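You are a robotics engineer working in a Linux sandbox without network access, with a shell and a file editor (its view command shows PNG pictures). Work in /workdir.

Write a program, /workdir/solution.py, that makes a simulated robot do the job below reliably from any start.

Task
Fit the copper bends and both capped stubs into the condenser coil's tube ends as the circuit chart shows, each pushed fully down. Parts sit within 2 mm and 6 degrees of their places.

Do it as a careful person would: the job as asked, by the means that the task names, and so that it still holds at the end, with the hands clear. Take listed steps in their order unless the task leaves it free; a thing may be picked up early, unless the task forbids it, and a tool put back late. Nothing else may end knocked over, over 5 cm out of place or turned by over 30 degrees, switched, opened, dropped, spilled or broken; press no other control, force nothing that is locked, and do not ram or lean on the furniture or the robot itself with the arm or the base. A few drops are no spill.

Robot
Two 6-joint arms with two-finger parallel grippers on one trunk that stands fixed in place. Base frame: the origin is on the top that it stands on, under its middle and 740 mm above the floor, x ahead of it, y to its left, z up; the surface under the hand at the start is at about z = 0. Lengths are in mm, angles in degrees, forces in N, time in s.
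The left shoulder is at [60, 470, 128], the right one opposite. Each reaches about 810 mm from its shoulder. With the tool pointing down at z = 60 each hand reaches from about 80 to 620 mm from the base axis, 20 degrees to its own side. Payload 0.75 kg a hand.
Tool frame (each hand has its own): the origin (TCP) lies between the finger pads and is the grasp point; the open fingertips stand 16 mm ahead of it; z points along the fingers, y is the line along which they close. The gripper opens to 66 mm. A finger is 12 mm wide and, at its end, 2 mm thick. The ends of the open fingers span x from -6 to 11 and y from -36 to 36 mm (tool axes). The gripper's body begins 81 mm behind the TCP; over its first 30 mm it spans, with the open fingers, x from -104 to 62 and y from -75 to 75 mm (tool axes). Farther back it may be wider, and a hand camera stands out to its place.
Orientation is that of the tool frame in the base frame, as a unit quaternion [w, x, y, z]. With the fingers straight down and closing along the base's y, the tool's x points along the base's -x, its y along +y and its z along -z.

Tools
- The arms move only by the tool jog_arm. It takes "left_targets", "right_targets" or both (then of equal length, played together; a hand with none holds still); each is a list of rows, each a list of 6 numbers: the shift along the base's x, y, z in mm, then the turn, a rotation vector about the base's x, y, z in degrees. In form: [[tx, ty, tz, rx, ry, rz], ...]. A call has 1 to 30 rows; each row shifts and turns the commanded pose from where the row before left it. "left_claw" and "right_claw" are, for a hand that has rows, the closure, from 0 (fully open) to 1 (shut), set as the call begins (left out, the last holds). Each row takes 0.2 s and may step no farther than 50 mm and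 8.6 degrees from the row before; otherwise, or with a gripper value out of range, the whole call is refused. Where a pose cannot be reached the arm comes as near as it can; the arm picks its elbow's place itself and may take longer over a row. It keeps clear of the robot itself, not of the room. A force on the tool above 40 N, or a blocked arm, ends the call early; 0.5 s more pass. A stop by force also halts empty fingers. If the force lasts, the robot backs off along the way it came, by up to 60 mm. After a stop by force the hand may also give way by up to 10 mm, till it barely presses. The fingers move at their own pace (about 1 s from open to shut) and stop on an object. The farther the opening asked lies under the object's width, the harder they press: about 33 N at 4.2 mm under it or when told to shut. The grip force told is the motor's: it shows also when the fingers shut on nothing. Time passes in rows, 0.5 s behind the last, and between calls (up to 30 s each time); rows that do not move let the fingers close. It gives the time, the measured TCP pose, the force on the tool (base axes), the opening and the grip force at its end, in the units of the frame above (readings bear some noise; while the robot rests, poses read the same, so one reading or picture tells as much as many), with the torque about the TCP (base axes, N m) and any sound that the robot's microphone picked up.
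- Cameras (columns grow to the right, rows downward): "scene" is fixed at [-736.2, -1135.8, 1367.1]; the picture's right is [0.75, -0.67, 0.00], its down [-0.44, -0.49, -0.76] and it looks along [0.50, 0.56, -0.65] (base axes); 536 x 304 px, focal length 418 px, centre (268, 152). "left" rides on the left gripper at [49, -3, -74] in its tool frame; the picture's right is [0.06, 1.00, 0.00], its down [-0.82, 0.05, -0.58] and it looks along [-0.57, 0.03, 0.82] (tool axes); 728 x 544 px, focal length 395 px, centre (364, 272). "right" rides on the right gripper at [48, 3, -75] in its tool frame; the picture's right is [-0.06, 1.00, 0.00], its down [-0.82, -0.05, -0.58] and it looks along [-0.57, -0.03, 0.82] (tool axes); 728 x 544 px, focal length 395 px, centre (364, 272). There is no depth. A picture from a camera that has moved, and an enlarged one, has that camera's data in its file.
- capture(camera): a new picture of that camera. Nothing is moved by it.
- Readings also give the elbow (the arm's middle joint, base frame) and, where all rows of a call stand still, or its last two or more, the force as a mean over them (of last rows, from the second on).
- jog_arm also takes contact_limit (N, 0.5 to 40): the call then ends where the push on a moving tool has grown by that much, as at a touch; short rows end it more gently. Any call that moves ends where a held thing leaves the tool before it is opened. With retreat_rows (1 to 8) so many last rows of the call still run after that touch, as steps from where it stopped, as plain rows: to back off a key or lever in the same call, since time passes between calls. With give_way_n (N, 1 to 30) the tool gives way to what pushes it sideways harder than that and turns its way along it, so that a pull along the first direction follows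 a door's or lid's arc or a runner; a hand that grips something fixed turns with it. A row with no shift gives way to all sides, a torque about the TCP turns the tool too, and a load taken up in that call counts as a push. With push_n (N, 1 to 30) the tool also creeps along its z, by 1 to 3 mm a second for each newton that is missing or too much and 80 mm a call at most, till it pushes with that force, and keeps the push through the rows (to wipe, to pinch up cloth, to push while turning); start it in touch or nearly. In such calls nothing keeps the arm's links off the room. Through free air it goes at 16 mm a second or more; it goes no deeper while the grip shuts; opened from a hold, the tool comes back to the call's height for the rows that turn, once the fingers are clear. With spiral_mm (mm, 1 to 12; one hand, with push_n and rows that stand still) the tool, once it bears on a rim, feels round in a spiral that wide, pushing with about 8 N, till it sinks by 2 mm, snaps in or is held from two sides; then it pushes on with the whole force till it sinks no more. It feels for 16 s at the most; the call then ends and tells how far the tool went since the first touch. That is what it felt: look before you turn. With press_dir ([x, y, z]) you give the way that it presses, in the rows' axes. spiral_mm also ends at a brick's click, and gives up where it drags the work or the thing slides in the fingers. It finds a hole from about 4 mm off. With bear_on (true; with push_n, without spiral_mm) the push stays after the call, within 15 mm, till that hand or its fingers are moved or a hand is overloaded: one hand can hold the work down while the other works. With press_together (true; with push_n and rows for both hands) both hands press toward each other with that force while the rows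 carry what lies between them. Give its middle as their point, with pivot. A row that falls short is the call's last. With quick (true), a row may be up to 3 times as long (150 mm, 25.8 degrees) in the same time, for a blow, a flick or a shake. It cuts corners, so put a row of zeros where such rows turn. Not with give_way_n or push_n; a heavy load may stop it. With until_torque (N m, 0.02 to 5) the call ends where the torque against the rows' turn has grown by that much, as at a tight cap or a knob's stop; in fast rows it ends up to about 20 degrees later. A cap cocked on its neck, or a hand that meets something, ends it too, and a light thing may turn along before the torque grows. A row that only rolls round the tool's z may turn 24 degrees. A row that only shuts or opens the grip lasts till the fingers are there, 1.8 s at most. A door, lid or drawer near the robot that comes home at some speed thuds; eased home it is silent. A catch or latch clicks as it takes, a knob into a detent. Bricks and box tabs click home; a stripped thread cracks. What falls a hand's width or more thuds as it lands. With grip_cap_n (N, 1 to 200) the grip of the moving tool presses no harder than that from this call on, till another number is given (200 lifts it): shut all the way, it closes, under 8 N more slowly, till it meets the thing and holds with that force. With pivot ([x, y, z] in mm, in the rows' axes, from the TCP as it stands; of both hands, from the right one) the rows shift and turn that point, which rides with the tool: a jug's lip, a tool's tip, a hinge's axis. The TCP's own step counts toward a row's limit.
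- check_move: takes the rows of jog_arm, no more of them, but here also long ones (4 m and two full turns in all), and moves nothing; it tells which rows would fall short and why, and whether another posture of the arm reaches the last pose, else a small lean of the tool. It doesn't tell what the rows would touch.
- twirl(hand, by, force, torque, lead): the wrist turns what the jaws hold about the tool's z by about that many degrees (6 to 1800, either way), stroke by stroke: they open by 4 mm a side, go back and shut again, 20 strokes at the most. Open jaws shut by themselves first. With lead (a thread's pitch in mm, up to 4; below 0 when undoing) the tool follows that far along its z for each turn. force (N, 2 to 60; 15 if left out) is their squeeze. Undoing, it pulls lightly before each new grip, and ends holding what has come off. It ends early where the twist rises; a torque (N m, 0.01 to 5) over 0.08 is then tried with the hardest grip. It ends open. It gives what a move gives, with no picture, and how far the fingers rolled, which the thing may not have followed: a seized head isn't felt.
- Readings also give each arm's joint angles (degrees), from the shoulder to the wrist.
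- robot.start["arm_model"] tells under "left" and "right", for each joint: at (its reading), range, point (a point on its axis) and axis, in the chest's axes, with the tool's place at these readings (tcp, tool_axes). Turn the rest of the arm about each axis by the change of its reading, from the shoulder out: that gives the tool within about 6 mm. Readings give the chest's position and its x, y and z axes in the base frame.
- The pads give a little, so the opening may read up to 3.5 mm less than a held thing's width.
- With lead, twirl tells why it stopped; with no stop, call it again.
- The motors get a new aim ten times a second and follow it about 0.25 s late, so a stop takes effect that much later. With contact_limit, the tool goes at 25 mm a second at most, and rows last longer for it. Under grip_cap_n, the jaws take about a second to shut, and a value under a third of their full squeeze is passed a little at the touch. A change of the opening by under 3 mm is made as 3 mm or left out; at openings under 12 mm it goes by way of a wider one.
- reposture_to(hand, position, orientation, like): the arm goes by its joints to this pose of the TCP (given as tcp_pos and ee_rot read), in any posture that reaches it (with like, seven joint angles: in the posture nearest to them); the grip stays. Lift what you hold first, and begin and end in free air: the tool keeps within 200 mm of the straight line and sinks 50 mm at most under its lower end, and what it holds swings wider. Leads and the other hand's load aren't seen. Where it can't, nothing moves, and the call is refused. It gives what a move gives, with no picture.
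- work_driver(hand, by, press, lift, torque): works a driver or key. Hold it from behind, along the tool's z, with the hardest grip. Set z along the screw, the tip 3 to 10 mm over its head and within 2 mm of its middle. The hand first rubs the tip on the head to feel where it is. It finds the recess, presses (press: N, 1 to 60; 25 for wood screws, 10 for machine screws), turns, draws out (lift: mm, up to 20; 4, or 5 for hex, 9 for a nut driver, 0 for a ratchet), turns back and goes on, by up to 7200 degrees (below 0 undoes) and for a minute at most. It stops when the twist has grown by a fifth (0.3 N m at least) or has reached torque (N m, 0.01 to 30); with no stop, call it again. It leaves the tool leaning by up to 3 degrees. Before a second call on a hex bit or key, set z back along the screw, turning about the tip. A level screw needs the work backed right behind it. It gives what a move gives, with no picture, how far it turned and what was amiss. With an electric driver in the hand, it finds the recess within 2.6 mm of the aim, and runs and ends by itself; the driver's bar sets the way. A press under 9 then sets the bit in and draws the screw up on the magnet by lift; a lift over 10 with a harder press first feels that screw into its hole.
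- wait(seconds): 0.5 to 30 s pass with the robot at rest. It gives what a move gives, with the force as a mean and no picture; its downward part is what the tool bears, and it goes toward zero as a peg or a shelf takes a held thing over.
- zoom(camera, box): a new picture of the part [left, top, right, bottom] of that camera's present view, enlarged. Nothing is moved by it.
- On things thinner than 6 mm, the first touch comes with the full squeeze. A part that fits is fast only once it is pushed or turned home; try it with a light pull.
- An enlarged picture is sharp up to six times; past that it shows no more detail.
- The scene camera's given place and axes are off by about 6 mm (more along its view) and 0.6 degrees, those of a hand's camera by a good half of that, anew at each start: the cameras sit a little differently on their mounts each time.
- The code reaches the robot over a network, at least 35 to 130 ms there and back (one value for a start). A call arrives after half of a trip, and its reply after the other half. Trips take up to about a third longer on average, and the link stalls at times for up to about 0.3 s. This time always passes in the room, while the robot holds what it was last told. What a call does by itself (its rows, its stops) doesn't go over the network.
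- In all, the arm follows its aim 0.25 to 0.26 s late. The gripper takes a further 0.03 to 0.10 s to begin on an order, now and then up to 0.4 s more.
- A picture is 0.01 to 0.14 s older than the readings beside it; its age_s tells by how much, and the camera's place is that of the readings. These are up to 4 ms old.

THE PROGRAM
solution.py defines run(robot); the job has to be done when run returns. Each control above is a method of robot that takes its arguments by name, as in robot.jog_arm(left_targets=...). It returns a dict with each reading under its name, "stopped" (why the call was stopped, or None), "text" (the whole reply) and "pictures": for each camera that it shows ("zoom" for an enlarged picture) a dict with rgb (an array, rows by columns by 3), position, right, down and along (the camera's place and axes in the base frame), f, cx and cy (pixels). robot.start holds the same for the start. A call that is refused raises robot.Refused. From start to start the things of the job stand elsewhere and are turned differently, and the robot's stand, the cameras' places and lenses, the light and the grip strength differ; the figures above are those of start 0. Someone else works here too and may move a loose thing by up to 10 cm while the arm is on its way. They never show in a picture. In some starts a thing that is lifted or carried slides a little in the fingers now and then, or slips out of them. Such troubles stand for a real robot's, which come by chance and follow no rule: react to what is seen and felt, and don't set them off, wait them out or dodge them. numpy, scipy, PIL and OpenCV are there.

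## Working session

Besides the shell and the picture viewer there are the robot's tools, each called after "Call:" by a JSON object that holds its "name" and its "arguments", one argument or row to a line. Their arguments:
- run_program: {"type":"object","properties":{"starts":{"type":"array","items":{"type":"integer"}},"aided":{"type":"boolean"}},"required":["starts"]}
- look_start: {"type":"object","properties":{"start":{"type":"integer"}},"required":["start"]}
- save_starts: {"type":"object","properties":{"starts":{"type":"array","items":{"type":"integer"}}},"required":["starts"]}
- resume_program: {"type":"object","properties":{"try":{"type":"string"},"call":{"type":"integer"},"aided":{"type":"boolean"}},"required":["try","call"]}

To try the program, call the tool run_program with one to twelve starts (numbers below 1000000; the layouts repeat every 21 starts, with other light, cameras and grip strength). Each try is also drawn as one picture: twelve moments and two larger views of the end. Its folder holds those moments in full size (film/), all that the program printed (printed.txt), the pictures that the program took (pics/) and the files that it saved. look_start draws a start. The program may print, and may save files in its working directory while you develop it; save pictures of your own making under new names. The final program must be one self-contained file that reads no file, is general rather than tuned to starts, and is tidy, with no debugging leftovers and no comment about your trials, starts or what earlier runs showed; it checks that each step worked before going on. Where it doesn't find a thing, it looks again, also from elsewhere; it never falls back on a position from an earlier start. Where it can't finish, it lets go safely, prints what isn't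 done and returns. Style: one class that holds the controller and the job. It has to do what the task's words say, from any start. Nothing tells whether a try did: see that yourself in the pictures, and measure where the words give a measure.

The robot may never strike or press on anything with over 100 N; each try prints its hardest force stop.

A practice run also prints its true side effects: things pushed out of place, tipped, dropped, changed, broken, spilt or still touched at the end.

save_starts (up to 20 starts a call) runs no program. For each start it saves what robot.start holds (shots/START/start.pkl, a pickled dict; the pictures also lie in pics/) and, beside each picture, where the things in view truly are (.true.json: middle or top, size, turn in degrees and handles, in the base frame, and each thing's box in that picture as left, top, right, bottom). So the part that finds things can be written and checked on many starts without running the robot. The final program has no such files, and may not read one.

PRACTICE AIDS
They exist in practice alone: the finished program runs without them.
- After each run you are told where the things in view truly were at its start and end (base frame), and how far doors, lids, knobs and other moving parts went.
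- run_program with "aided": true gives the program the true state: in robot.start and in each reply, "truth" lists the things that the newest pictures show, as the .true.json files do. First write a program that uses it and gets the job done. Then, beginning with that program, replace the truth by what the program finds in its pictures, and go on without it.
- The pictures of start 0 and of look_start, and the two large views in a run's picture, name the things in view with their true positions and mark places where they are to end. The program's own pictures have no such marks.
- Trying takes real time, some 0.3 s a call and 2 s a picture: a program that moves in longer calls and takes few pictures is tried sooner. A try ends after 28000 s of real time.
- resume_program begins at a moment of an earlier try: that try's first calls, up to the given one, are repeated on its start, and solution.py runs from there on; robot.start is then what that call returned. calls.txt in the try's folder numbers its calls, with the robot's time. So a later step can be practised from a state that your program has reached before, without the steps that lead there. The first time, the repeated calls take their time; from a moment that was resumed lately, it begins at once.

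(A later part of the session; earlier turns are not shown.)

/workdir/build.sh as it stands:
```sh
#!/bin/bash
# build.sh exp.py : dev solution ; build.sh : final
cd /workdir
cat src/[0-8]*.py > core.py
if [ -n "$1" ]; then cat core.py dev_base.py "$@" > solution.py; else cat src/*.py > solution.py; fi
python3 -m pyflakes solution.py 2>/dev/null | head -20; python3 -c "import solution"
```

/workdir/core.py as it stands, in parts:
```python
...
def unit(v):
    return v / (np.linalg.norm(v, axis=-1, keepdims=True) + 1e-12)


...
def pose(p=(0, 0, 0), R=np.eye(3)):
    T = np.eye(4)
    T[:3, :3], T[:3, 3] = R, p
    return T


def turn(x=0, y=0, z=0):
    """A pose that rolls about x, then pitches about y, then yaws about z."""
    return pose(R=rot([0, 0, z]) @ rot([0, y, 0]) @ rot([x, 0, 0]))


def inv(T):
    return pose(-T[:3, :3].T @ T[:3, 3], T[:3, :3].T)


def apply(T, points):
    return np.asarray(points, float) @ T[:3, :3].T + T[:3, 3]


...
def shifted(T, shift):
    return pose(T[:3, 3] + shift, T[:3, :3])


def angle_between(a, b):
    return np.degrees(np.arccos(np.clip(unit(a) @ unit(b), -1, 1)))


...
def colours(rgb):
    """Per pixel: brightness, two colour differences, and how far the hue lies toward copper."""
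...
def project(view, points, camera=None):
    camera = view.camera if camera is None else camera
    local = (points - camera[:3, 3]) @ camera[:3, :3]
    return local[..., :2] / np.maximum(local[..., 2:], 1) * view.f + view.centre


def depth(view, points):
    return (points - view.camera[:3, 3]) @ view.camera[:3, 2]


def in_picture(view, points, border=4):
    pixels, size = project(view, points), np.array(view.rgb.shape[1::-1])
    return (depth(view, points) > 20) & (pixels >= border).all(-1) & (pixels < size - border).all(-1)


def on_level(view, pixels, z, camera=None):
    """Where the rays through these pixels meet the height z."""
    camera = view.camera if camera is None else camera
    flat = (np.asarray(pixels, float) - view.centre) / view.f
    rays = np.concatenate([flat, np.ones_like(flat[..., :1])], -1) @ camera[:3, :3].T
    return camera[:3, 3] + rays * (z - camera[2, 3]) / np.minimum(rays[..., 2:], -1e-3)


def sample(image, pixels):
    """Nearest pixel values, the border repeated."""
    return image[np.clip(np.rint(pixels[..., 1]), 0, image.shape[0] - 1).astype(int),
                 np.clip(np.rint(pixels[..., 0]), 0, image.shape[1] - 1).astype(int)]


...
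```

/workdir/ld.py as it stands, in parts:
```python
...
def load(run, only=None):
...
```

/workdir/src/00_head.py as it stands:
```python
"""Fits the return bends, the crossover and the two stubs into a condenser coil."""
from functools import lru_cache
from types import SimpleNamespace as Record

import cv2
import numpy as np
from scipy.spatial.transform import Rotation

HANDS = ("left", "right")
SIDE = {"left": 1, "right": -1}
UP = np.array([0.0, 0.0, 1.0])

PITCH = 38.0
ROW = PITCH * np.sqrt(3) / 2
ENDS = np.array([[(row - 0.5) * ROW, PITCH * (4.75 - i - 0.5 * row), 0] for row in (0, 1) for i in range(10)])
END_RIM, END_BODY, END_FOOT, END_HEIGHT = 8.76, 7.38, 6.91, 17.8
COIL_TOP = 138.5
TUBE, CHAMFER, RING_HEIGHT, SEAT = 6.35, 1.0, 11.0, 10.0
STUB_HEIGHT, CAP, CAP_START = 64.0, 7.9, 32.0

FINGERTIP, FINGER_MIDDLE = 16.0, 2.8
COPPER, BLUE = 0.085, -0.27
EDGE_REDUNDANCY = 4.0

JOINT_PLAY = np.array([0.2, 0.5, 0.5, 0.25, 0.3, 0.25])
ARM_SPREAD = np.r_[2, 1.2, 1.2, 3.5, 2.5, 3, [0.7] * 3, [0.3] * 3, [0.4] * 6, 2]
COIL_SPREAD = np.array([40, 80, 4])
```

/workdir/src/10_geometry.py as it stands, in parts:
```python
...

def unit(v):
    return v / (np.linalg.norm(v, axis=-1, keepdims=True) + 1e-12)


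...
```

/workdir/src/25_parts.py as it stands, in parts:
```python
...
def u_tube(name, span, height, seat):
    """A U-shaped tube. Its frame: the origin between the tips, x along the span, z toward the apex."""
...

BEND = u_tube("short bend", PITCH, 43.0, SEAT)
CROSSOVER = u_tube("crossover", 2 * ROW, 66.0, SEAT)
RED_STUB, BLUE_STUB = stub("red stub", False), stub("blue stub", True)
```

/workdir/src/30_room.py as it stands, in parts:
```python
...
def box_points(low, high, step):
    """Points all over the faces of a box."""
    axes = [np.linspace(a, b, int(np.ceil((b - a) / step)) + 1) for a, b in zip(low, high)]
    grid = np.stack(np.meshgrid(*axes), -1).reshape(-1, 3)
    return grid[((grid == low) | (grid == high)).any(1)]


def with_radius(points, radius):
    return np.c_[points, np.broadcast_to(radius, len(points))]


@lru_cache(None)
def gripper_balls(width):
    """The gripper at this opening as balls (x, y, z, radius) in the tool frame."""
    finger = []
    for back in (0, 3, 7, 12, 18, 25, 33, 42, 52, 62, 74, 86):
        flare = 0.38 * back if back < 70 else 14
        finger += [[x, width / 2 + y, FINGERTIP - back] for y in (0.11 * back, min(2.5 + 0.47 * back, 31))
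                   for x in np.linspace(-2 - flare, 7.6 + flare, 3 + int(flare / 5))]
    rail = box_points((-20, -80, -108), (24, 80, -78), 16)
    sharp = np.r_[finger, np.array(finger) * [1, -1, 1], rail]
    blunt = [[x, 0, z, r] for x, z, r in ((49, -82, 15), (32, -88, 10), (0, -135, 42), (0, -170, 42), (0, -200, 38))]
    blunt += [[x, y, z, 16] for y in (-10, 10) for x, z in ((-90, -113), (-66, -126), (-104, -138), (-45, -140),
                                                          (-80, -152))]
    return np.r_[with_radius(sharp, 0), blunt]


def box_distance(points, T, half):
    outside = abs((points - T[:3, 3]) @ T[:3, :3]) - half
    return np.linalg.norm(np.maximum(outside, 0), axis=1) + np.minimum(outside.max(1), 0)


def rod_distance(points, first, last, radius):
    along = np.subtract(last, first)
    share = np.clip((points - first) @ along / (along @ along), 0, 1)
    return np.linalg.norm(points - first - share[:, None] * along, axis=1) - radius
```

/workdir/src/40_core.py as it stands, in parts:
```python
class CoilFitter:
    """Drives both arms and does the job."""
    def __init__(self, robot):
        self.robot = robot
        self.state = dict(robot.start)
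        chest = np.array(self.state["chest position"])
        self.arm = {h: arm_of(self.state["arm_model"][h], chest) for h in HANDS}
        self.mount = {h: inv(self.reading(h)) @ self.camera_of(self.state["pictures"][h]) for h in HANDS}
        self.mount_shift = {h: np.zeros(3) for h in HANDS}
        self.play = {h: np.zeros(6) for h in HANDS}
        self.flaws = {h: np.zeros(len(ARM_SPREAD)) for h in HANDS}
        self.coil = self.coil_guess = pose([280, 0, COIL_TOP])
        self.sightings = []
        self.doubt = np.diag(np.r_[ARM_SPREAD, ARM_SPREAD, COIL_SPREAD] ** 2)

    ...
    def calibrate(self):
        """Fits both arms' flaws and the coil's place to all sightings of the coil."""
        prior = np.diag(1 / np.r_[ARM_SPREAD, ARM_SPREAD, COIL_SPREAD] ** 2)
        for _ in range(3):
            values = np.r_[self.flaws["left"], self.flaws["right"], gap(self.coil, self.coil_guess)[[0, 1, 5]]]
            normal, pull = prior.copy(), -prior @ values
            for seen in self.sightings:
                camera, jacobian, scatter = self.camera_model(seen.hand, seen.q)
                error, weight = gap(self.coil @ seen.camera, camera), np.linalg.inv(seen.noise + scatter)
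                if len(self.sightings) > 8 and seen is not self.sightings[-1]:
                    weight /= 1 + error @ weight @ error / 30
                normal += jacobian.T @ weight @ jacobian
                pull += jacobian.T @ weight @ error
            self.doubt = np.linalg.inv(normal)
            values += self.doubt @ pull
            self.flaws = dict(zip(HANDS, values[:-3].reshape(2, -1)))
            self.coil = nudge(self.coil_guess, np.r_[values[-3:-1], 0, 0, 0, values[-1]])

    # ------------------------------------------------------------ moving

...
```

View /workdir/tmp/m1.png

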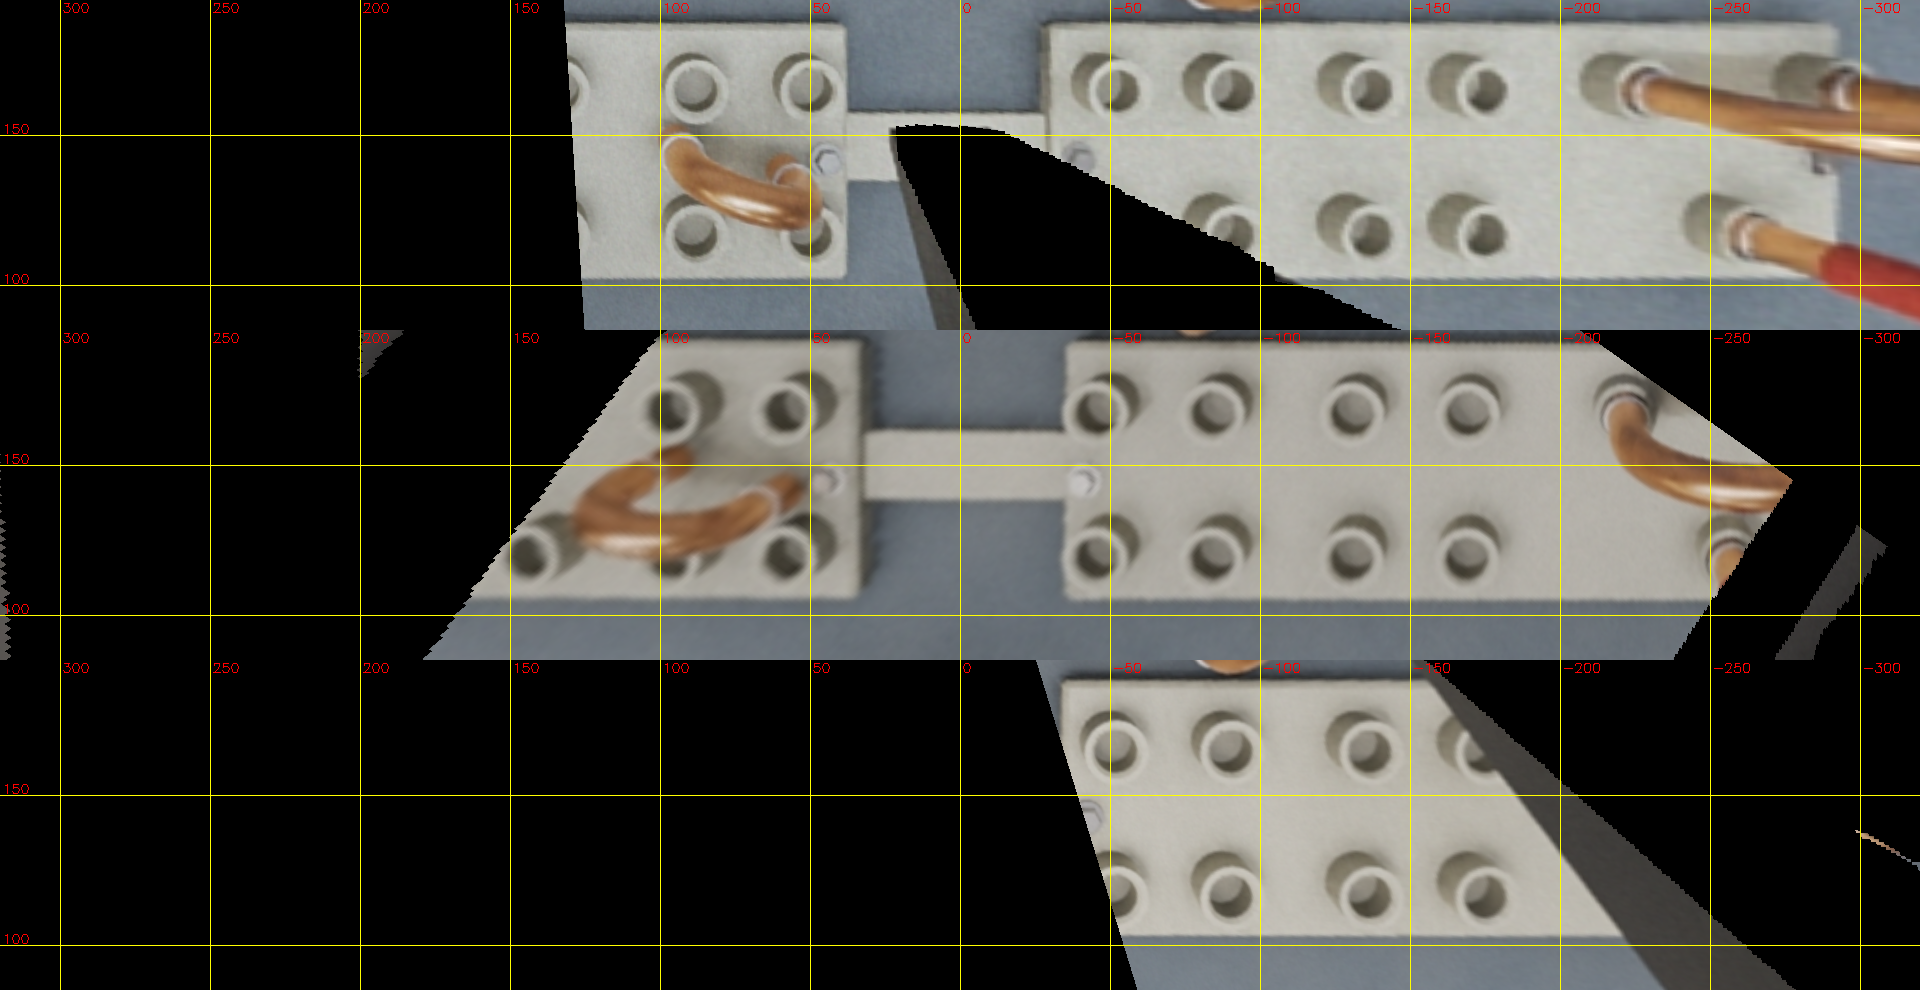

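```bash
cd /workdir && python3 - <<'E'
s=open('src/30_room.py').read()
a=s.index('@lru_cache'); b=s.index('def box_distance')
s=s[:a]+'''@lru_cache(None)
def gripper_balls(width):
    """The gripper at this opening as balls (x, y, z, radius) in the tool frame, the more padded the farther back."""
    finger = []
    for back in (0, 3, 7, 12, 18, 25, 33, 42, 52, 62, 76):
        flare = 0.38 * back if back < 70 else 14
        finger += [[x, width / 2 + y, FINGERTIP - back] for y in (0.11 * back, min(2.5 + 0.47 * back, 28))
                   for x in np.linspace(-2 - flare, 7.6 + flare, 3 + int(flare / 5))]
    rail = box_points((-18, -77, -104), (20, 77, -73), 16)
    housing = [[x, y, z, 10] for y in (-12, 12)
               for x, z in ((-101, -103), (-107, -120), (-82, -113), (-62, -124), (-100, -142), (-45, -138))]
    balls = np.r_[with_radius(np.r_[finger, np.array(finger) * [1, -1, 1], rail], 0), housing,
                  [[51, 0, -87, 14], [32, 0, -92, 8], [0, 0, -130, 38], [0, 0, -165, 40], [0, 0, -200, 36]]]
    balls[:, 3] += 0.03 * np.linalg.norm(balls[:, :3] - [0, 0, FINGERTIP], axis=1)
    return balls


def moved(T, balls):
    return np.c_[apply(T, balls[:, :3]), balls[:, 3]]


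def part_balls(part, T):
    return moved(T, with_radius(part.line, part.radii)[::2])


'''+s[b:]+'''def fixtures(coil):
    """The boxes, rods and balls that stand fast: the coil with its clamps, trays and charts, and the robot's trunk."""
    foot = coil @ pose(-COIL_TOP * UP)
    boxes = [(pose([0, 0, 60.3]), (36, 218, 60.3)), (pose([0, 0, 129.6]), (25.3, 190, 9)),
             (pose([-140, 0, 3]), (12, 40, 4))]
    rods, cups = [((0, 0, 0), (0, 0, 1), 56), ((0, 0, 0), (0, 0, 70), 38), ((0, 0, 70), (-165, 0, 520), 25),
                  ((-165, 0, 520), (-60, 0, 640), 60)], [[-115.5, -225, 11], [-115.5, -291, 11]]
    for side in (1, -1):
        boxes += [(pose([0, side * 235, 18]), (44, 28, 18)), (pose([0, side * 235, 40]), (18, 22, 8)),
                  (pose([-140, side * 170, 5]), (44, 135, 5)),
                  (pose([200, side * 457, 133]) @ turn(z=side * 107), (210, 97, 133))]
        cups += [[x, side * y, 11] for x in (-115.5, -164) for y in (51, 89, 135, 173)] + [[-164, side * 260, 11]]
    boxes = [(foot @ T, np.array(half)) for T, half in boxes]
    for side in (1, -1):
        boxes += [(pose([60, side * 470, 4]) @ turn(z=yaw), np.array([100, 42, 6])) for yaw in (0, 45, 90, 135)]
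        boxes += [(pose([-85, side * 470, 28]), np.array([75, 55, 30]))]
        rods += [((60, side * 470, 0), (60, side * 470, 50), 74), ((60, side * 470, 50), (60, side * 470, 130), 55)]
    return Record(boxes=boxes, rods=rods, balls=with_radius(apply(foot, cups), 10.5))


def distance_to(room, points, balls=()):
    """Distance from each point to the table, the fixtures and these further balls."""
    middle = (points.max(0) + points.min(0))[None] / 2
    reach = np.linalg.norm(points - middle, axis=1).max() + 75
    distances = [points[:, 2]] + [rod_distance(points, *rod) for rod in room.rods]
    distances += [box_distance(points, *box) for box in room.boxes if box_distance(middle, *box)[0] < reach]
    balls = np.r_[room.balls, np.reshape(balls, (-1, 4))]
    balls = balls[np.linalg.norm(balls[:, :3] - middle, axis=1) < reach]
    if len(balls):
        distances.append((cdist(points, balls[:, :3]) - balls[:, 3]).min(1))
    return np.min(distances, 0)


'''
open('src/30_room.py','w').write(s)
s=open('src/00_head.py').read()
s=s.replace("from scipy.spatial.transform","from scipy.spatial.distance import cdist\nfrom scipy.spatial.transform")
s=s.replace("JOINT_PLAY = np.array([0.2, 0.5, 0.5, 0.25, 0.3, 0.25])","JOINT_PLAY = np.array([0.08, 0.5, 0.35, 0.2, 0.12, 0.2])")
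open('src/00_head.py','w').write(s)
s=open('src/25_parts.py').read()
s=s.replace('''BEND = u_tube(''','''def lying(yaw):
    return turn(x=90, z=yaw)


def resting_poses(part):
    """The ways a part can rest on a level top, with its middle over the origin."""
    if part.span:
        turns = [turn(z=yaw) for yaw in range(0, 180, 10)] + [turn(y=15, z=yaw) for yaw in range(0, 360, 15)]
    else:
        turns = [turn()]
    poses = [T @ pose(-part.height / 2 * UP) for T in turns + [lying(yaw) for yaw in range(0, 360, 12)]]
    return [shifted(T, (part.radii - apply(T, part.line)[:, 2]).max() * UP - TUBE * UP * (T[2, 2] > 0.5)) for T in poses]


def middle_of(part, T):
    return apply(T, part.height / 2 * UP)


def match_shape(view, evidence, part, spot, poses):
    """Scores each resting pose near the spot against a picture of evidence (1 for the part, -1 against, 0 unknown).

    Gives (score, pose) pairs, the best first."""
    eye, scale, size = view.camera[:3, 3], 1.25, int(part.span * 0.4) + 28
    z = unit(spot + 20 * UP - eye)
    x = unit(np.cross(view.camera[:3, 1], z))
    facing = Record(camera=pose(eye, np.array([x, np.cross(z, x), z]).T), centre=np.array([size, size]),
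                    f=np.linalg.norm(spot + 20 * UP - eye) / scale)
    grid = np.stack(np.meshgrid(*[np.arange(-size - 20, size + 21.0)] * 2, facing.f), -1)[:, :, 0]
    crop = cv2.remap(evidence, project(view, apply(facing.camera, grid)).astype(np.float32), None, cv2.INTER_LINEAR)
    results = []
    for T in poses:
        T = shifted(T, spot)
        centre = middle_of(part, T)
        line = np.rint(16 * (project(facing, apply(T, part.line[3:-3])) - project(facing, centre) + size))
        body, halo = np.zeros((2, 2 * size + 1, 2 * size + 1), np.uint8)
        cv2.polylines(body, [line.astype(np.int32)], False, 1, int(1.8 * part.radii.mean() / scale), shift=4)
        cv2.polylines(halo, [line.astype(np.int32)], False, 1, int(3.6 * part.radii.mean() / scale), shift=4)
        halo -= cv2.dilate(body, np.ones((3, 3), np.uint8))
        scores = cv2.matchTemplate(crop, (0.6 * body / body.sum() - 0.4 * halo / halo.sum()).astype(np.float32),
                                   cv2.TM_CCORR)
        _, score, _, at = cv2.minMaxLoc(scores)
        results.append((score, shifted(T, on_level(facing, np.array(at) - 20 + size, centre[2]) - centre)))
    return sorted(results, key=lambda result: -result[0])


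BEND = u_tube(''')
open('src/25_parts.py','w').write(s)
E
cat > src/50_find.py <<'E'
    # ------------------------------------------------------------ finding the parts

    def shows(self, view, points):
        """Which points lie in the picture with neither a finger nor a fixture in front of them."""
        eye, points = view.camera[:3, 3], np.reshape(points, (-1, 3))
        way = points[:, None] + unit(eye - points)[:, None] * np.arange(12, 260, 10)[:, None]
        open_way = (distance_to(self.room, way.reshape(-1, 3)).reshape(len(points), -1) > 0).all(1)
        return in_picture(view, points) & sample(view.free, project(view, points)) & open_way

    def evidence(self, view, part):
        """A picture that is 1 where the part's colours show, -1 where they don't, and 0 where it can't be told."""
        warm, red_blue, red_green = view.colours[..., 3], view.colours[..., 1], view.colours[..., 2]
        red = (warm > 0.2) & (red_blue < 1.25 * red_green)
        cap = red if part is RED_STUB else warm < BLUE if part is BLUE_STUB else False
        mask = (((warm > COPPER) & ~red) | cap).astype(np.uint8)
        size = 2 * int(view.f / 220) + 1
        mask = cv2.morphologyEx(mask, cv2.MORPH_CLOSE, np.ones((size, size), np.uint8))
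        evidence = np.where(view.free, 2.0 * mask - 1, 0).astype(np.float32)
        sockets = apply(self.coil, box_points((-27, -192, -END_HEIGHT), (27, 192, 1), 20))
        shapes = [sockets] + [part_balls(slot.part, self.place_of(slot))[:, :3] for slot in self.slots if slot.filled]
        for points in shapes:
            points = points[depth(view, points) > 15]
            if len(points) > 2:
                hull = cv2.convexHull(np.clip(project(view, points), -2e4, 2e4).astype(np.int32))
                cv2.fillConvexPoly(evidence, hull, 0)
                if points is not sockets:
                    cv2.polylines(evidence, [hull], True, 0, int(2 * TUBE * view.f / depth(view, points).mean()))
        return evidence, mask * (evidence > 0) if part.span else (cap & (evidence > 0)).astype(np.uint8)

    def floor_at(self, spot):
        """The height of the top under a spot."""
        local = apply(inv(self.coil), spot)
        return 10.0 if abs(local[0] + 140) < 50 and 30 < abs(local[1]) < 310 else 0.0

    def detect(self, view):
        """The loose parts that a view shows, with rough poses."""
        found = []
        for part in (RED_STUB, BLUE_STUB, CROSSOVER, BEND):
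            evidence, marks = self.evidence(view, part)
            for other in found:
                self.blank(view, other, evidence, marks)
            count, labels, stats, _ = cv2.connectedComponentsWithStats(marks)
            for label in range(1, count):
                for _ in range(3):
                    rows, columns = np.nonzero((labels == label) & (marks > 0))
                    if len(rows) < 40:
                        break
                    pixel = np.array([columns.mean(), rows.mean()])
                    spot = on_level(view, pixel, 25 if part.span else 55)
                    local, area = apply(inv(self.coil), spot), len(rows) * (depth(view, spot) / view.f) ** 2
                    if not (-250 < spot[0] < 520 and abs(spot[1]) < 620 and depth(view, spot) < 560
                            and (700 if part is CROSSOVER else 150) < area < (4000 if part.span else 800)):
                        break
                    spot[2] = self.floor_at(spot)
                    score, T = match_shape(view, evidence, part, spot, part.resting)[0]
                    middle = middle_of(part, T)
                    if score < 0.62 or distance_to(self.room, np.array([[*middle[:2], 28]]))[0] < 3:
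                        break
                    item = Record(part=part, pose=T, quality=score * min(1, 250 / depth(view, spot)), failures=0)
                    found.append(item)
                    self.blank(view, item, evidence, marks)
        return found

    @staticmethod
    def blank(view, item, *images):
        """Wipes a part out of these pictures."""
        line = apply(item.pose, item.part.line)
        thickness = int(2.8 * item.part.radii.max() * view.f / depth(view, line).mean())
        for image in images:
            cv2.polylines(image, [project(view, line).astype(np.int32)], False, 0, max(1, thickness))

    def update_parts(self, view):
        """Brings the list of loose parts in line with a view."""
        found = self.detect(view)
        coloured = (view.colours[..., 3] > COPPER) | (view.colours[..., 3] < BLUE)
        for item in list(self.loose):
            line = apply(item.pose, item.part.line[::4])
            shown = self.shows(view, line) & (depth(view, line) < 480)
            near = [new for new in found if new.part is item.part and
                    np.linalg.norm((middle_of(new.part, new.pose) - middle_of(item.part, item.pose))[:2]) < 18]
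            matches = shown.any() and sample(coloured, project(view, line))[shown].mean()
            if near:
                found.remove(near[0])
                if near[0].quality > item.quality or matches < 0.5:
                    item.pose, item.quality = near[0].pose, near[0].quality
            elif shown.mean() > 0.6 and matches < 0.25:
                self.loose.remove(item)
        self.loose += found


E
cat >> src/25_parts.py <<'E'
E
python3 - <<'E'
s=open('/workdir/src/25_parts.py').read()
s=s.rstrip()+'''
for kind in (BEND, CROSSOVER, RED_STUB, BLUE_STUB):
    kind.resting = resting_poses(kind)


'''
open('/workdir/src/25_parts.py','w').write(s)
s=open('/workdir/src/40_core.py').read()
s=s.replace("        self.sightings = []\n","        self.sightings, self.slots, self.loose = [], [], []\n        self.room = fixtures(self.coil)\n")
s=s.replace("0, 0, 0, values[-1]])\n","0, 0, 0, values[-1]])\n        self.room = fixtures(self.coil)\n")
open('/workdir/src/40_core.py','w').write(s.rstrip()+"\n\n")
E
./build.sh e3.py; cat > t9.py <<'E'
from ld import *
import time
vs,old=load('008_start1'); V={v.id:v for v in vs}; cams,coil=pickle.load(open('tmp/cams008.pkl','rb'))
for v in vs: v.camera=cams[v.id]
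class R: pass
r=R(); r.start=pickle.load(open('shots/1/start.pkl','rb')); me=CoilFitter(r); me.coil=coil; me.room=fixtures(coil)
def show(it): 
    T=it.pose; return f"{it.part.name[:5]}{middle_of(it.part,T).round()} y{np.degrees(np.arctan2(T[1,0],T[0,0])):.0f} t{angle_between(T[:3,2],UP):.0f} q{it.quality:.2f}"
for v in vs:
    t=time.time(); f=me.detect(v); print(v.id,round(time.time()-t,1),' | '.join(map(show,f))); me.update_parts(v)
print('\n'.join(map(show,me.loose)))
E
python3 t9.py
```

```text
5 0.4 short[209. 247.  25.] y-60 t15 q0.56 | short[225. 179.  20.] y100 t0 q0.61
8 0.7 short[210. 248.  20.] y110 t0 q0.73 | short[226. 178.  25.] y-90 t15 q0.79
10 0.5 red s[ 102. -280.   41.] y0 t0 q0.40 | cross[ 153. -270.   42.] y90 t0 q0.44
13 0.3 short[127.  77.  30.] y80 t0 q0.54
17 0.5 short[130.  79.  30.] y80 t0 q0.81
20 0.6 short[207. 249.  20.] y120 t0 q0.61 | short[225. 176.  20.] y100 t0 q0.64 | short[133.  80.  35.] y75 t15 q0.66
25 0.3 short[204. -94.  21.] y140 t0 q0.61 | short[207. -31.  25.] y-60 t15 q0.58
28 0.2 
30 1.1 short[131.  82.  30.] y70 t0 q0.48 | short[120. 334.  16.] y132 t90 q0.33
33 0.4 Traceback (most recent call last):
  File "/workdir/t9.py", line 10, in <module>
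    t=time.time(); f=me.detect(v); print(v.id,round(time.time()-t,1),' | '.join(map(show,f))); me.update_parts(v)
                                                                                               ~~~~~~~~~~~~~~~^^^
  File "/workdir/core.py", line 787, in update_parts
    self.loose.remove(item)
    ~~~~~~~~~~~~~~~~~^^^^^^
ValueError: The truth value of an array with more than one element is ambiguous. Use a.any() or a.all()
```

```bash
cd /workdir && python3 - <<'E'
s=open('src/50_find.py').read()
s=s.replace("found.remove(near[0])","found = without(found, near[0])").replace("self.loose.remove(item)","self.loose = without(self.loose, item)").replace("for item in list(self.loose):","for item in self.loose:")
open('src/50_find.py','w').write(s)
s=open('src/10_geometry.py').read()
s=s.replace("def unit(v):","def without(things, thing):\n    return [other for other in things if other is not thing]\n\n\ndef unit(v):")
open('src/10_geometry.py','w').write(s)
E
./build.sh e3.py; python3 t9.py | tail -n +8; cd runs/008_start1/pics;  python3 ../../../mont.py ../../../tmp/m1.png 3 .7 028_right.png 033_right.png 010_left.png 037_right.png 040_right.png 030_right.png
```

```text
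28 0.3 
30 1.0 short[131.  82.  30.] y70 t0 q0.48 | short[120. 334.  16.] y132 t90 q0.33
33 0.3 
37 0.2 
40 0.2 short[205. -94.  20.] y140 t0 q0.57
107 0.1 
108 0.8 red s[ 104. -271.   41.] y0 t0 q0.44 | cross[ 155. -263.   42.] y90 t0 q0.41 | short[131.  77.  30.] y70 t0 q0.71 | short[206. -29.  20.] y120 t0 q0.52 | short[203. -96.  20.] y140 t0 q0.45
112 0.1 
113 0.3 short[226. 177.  25.] y-90 t15 q0.71
116 0.1 
117 0.4 short[130.  77.  30.] y70 t0 q0.70
121 0.1 
122 0.7 short[115. 348.   6.] y120 t90 q0.46
126 0.8 short[133.  86.  30.] y70 t0 q0.44 | short[ 147. -239.   30.] y70 t0 q0.55
128 0.2 
134 0.5 short[210. 248.  20.] y120 t0 q0.80
136 0.4 short[226. 178.  20.] y100 t0 q0.76
139 0.3 short[119. 346.   6.] y120 t90 q0.76
141 0.1 short[ 44. 242.  20.] y50 t0 q0.80
143 0.2 short[  -8. -305.   20.] y150 t0 q0.83
146 0.2 short[208. -28.  20.] y120 t0 q0.85
148 0.3 short[206. -96.  20.] y140 t0 q0.84
150 0.4 cross[ 156. -257.   42.] y90 t0 q0.79
152 0.5 red s[ 156. -260.   18.] y96 t90 q0.78 | blue [ 199. -220.   18.] y96 t90 q0.64 | short[ 188. -295.   25.] y180 t15 q0.71
156 0.1 
158 0.7 blue [152. 264.  18.] y96 t90 q0.78 | short[230. 179.  20.] y100 t0 q0.51
161 0.3 red s[ 111. -260.   41.] y0 t0 q0.90
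163 0.6 red s[ 117. -262.   41.] y0 t0 q0.88 | blue [ 209. -220.   18.] y96 t90 q0.61 | short[ 185. -296.   25.] y0 t15 q0.62
short[210. 248.  20.] y120 t0 q0.80
short[226. 178.  25.] y-90 t15 q0.79
cross[ 156. -257.   42.] y90 t0 q0.79
short[130.  79.  30.] y80 t0 q0.81
short[206. -96.  20.] y140 t0 q0.84
short[119. 346.   6.] y120 t90 q0.76
short[ 147. -239.   30.] y70 t0 q0.55
short[ 44. 242.  20.] y50 t0 q0.80
short[  -8. -305.   20.] y150 t0 q0.83
short[208. -28.  20.] y120 t0 q0.85
red s[ 156. -260.   18.] y96 t90 q0.78
blue [ 199. -220.   18.] y96 t90 q0.64
short[ 188. -295.   25.] y180 t15 q0.71
blue [152. 264.  18.] y96 t90 q0.78
red s[ 111. -260.   41.] y0 t0 q0.90
```

View /workdir/tmp/m1.png

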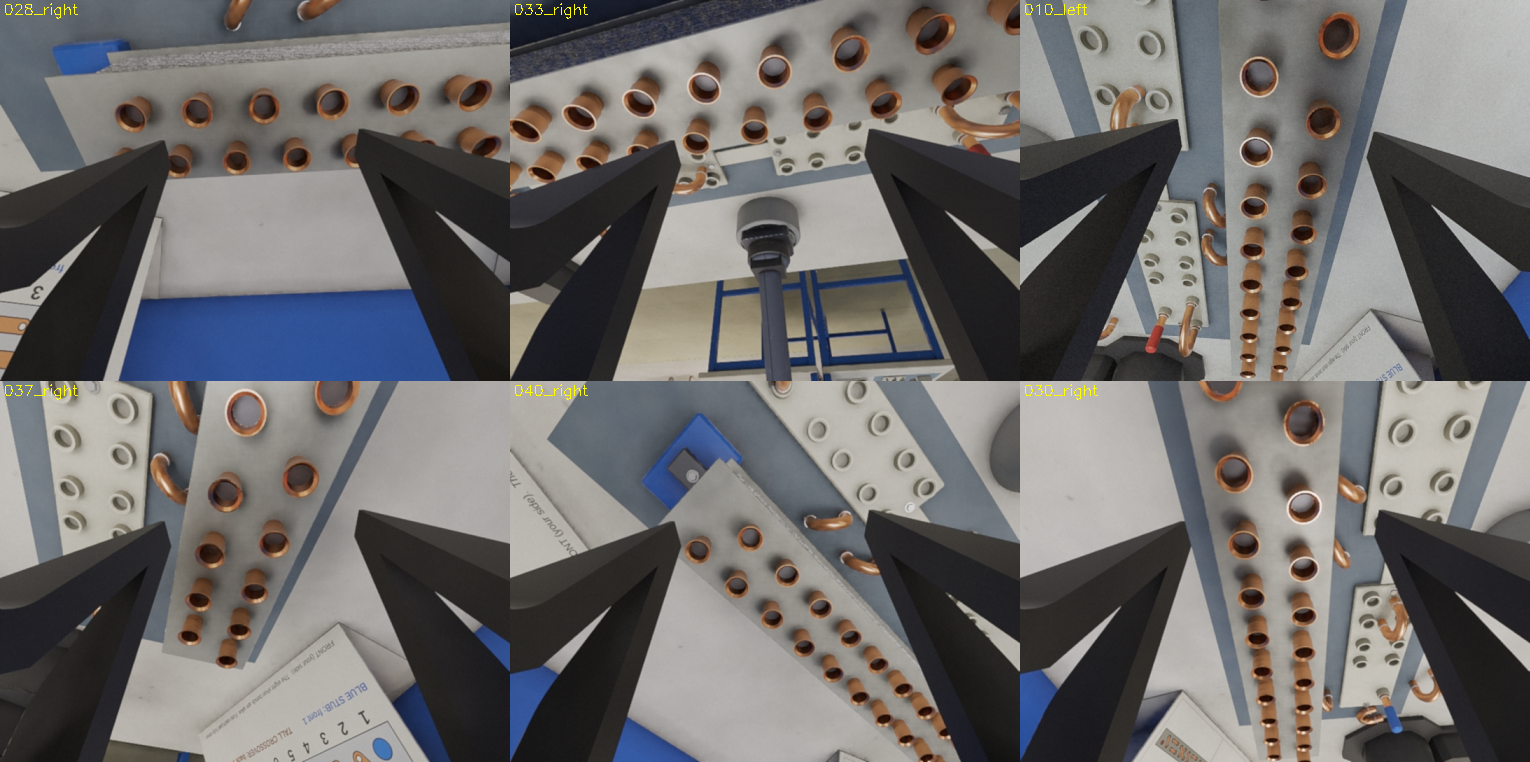

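```bash
cd /workdir && cat > t10.py <<'E'
from ld import *
vs,old=load('008_start1'); V={v.id:v for v in vs}
for i,pts in ((156,[(370,300),(370,220),(700,400)]),(158,[(370,300),(365,370),(600,300),(280,390)])):
    print(i,[(V[i].rgb[y,x].tolist(),V[i].colours[y,x,3].round(2)) for x,y in pts])
for s in range(23):
    st=pickle.load(open(f'shots/{s}/start.pkl','rb')); o=[]
    for h in HANDS:
        c=colours(st['pictures'][h]['rgb']); w=c[...,3][c[...,0]>55]
        o.append(' '.join('%5d'%n for n in np.histogram(w,[-1,-.4,-.33,-.27,-.23,-.2,-.17,-.14,-.11])[0]))
    print(s,' | '.join(o))
E
python3 t10.py
```

```text
156 [([72, 116, 185], np.float32(-0.28)), ([61, 90, 148], np.float32(-0.26)), ([108, 122, 131], np.float32(-0.07))]
158 [([48, 78, 138], np.float32(-0.3)), ([84, 129, 188], np.float32(-0.24)), ([113, 123, 134], np.float32(-0.06)), ([98, 67, 49], np.float32(0.19))]
0     0 73485  5498   225   219   107    84    88 |     0 29076  9425  1999   993   885   346   220
1     0 49863 23710   512   134   168   185   175 |     0 29449 17056  1642   969   514   377   388
2    17 74387  2001   241   168   213   156   127 |     7 31223  3229  1329   932   683   403   396
3     0 38191  5339   381   143    98   126   236 |    11 22702  6431  1419   483   225   224   326
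4     0 83109  8333   392   100   114   100   106 |     0 65219  9836   624   288   322   319   296
5    18 38955  5276  2451   478   447   422   364 |   650 22714  5961   497   333   298   286   335
6     0  4888  1840   555   208   109   119   183 |     0 40463  5319  1242  1331   949   374   260
7     3 62163  3631   499   261   268   318   348 |     0 56594  7590   713   305   311   287   365
8   134 18183  5956  1497   757   210   297   304 |   112 45833 10522  1874   891   960   714   495
9    58  8567  4402   376   186   202   272   163 |     0 16991  4880  1879   441   234   208   244
10     0 12985 11037   638   286   170   196   226 |     0  7161  4018   556   239   168   244   219
11     0 73798  4421   341   196   130   119   121 |     0 43107  3874  1205   543   590   330   401
12     0 78044  7812   551   157   107    96    85 |     0 67186  8072   617   268   284   256   280
13     0 59313 21071   772   310   234   244   234 |     0 51503 27643   723   227   185   214   229
14   952 21826  8547   705   327   304   297   279 |     0 31435 16746  1302   548   309   344   247
15     0 74294  6905   233    95   185   140   100 |     0 43222 11333  1168   643   367   372   562
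16     0 31051  4064   228   201   136   120   161 |    34 27986  3921   395   154   135   266   236
17     0 59420  8997   651   275   299   196   224 |     0 51641 17342   897   371   325   281   291
18     6 72944  3594   448   172   246   229   243 |     0 62363  6805   904   400   362   432   418
19     0  7767 12248  1592  1055   831   409   284 |   852 13517 12955   378   199   182   159   116
20     0 59660 15748   696   230   275   212   201 |     0 46741  9817  1257   430   369   270   644
21     3 36049  2939   600   201   184   259   282 |     0 44101  3425  1407  1018   965   658   456
22     0 57925  4870   282    93   152   157   146 |     0 51251  9242  1265   454   393   277   240
```

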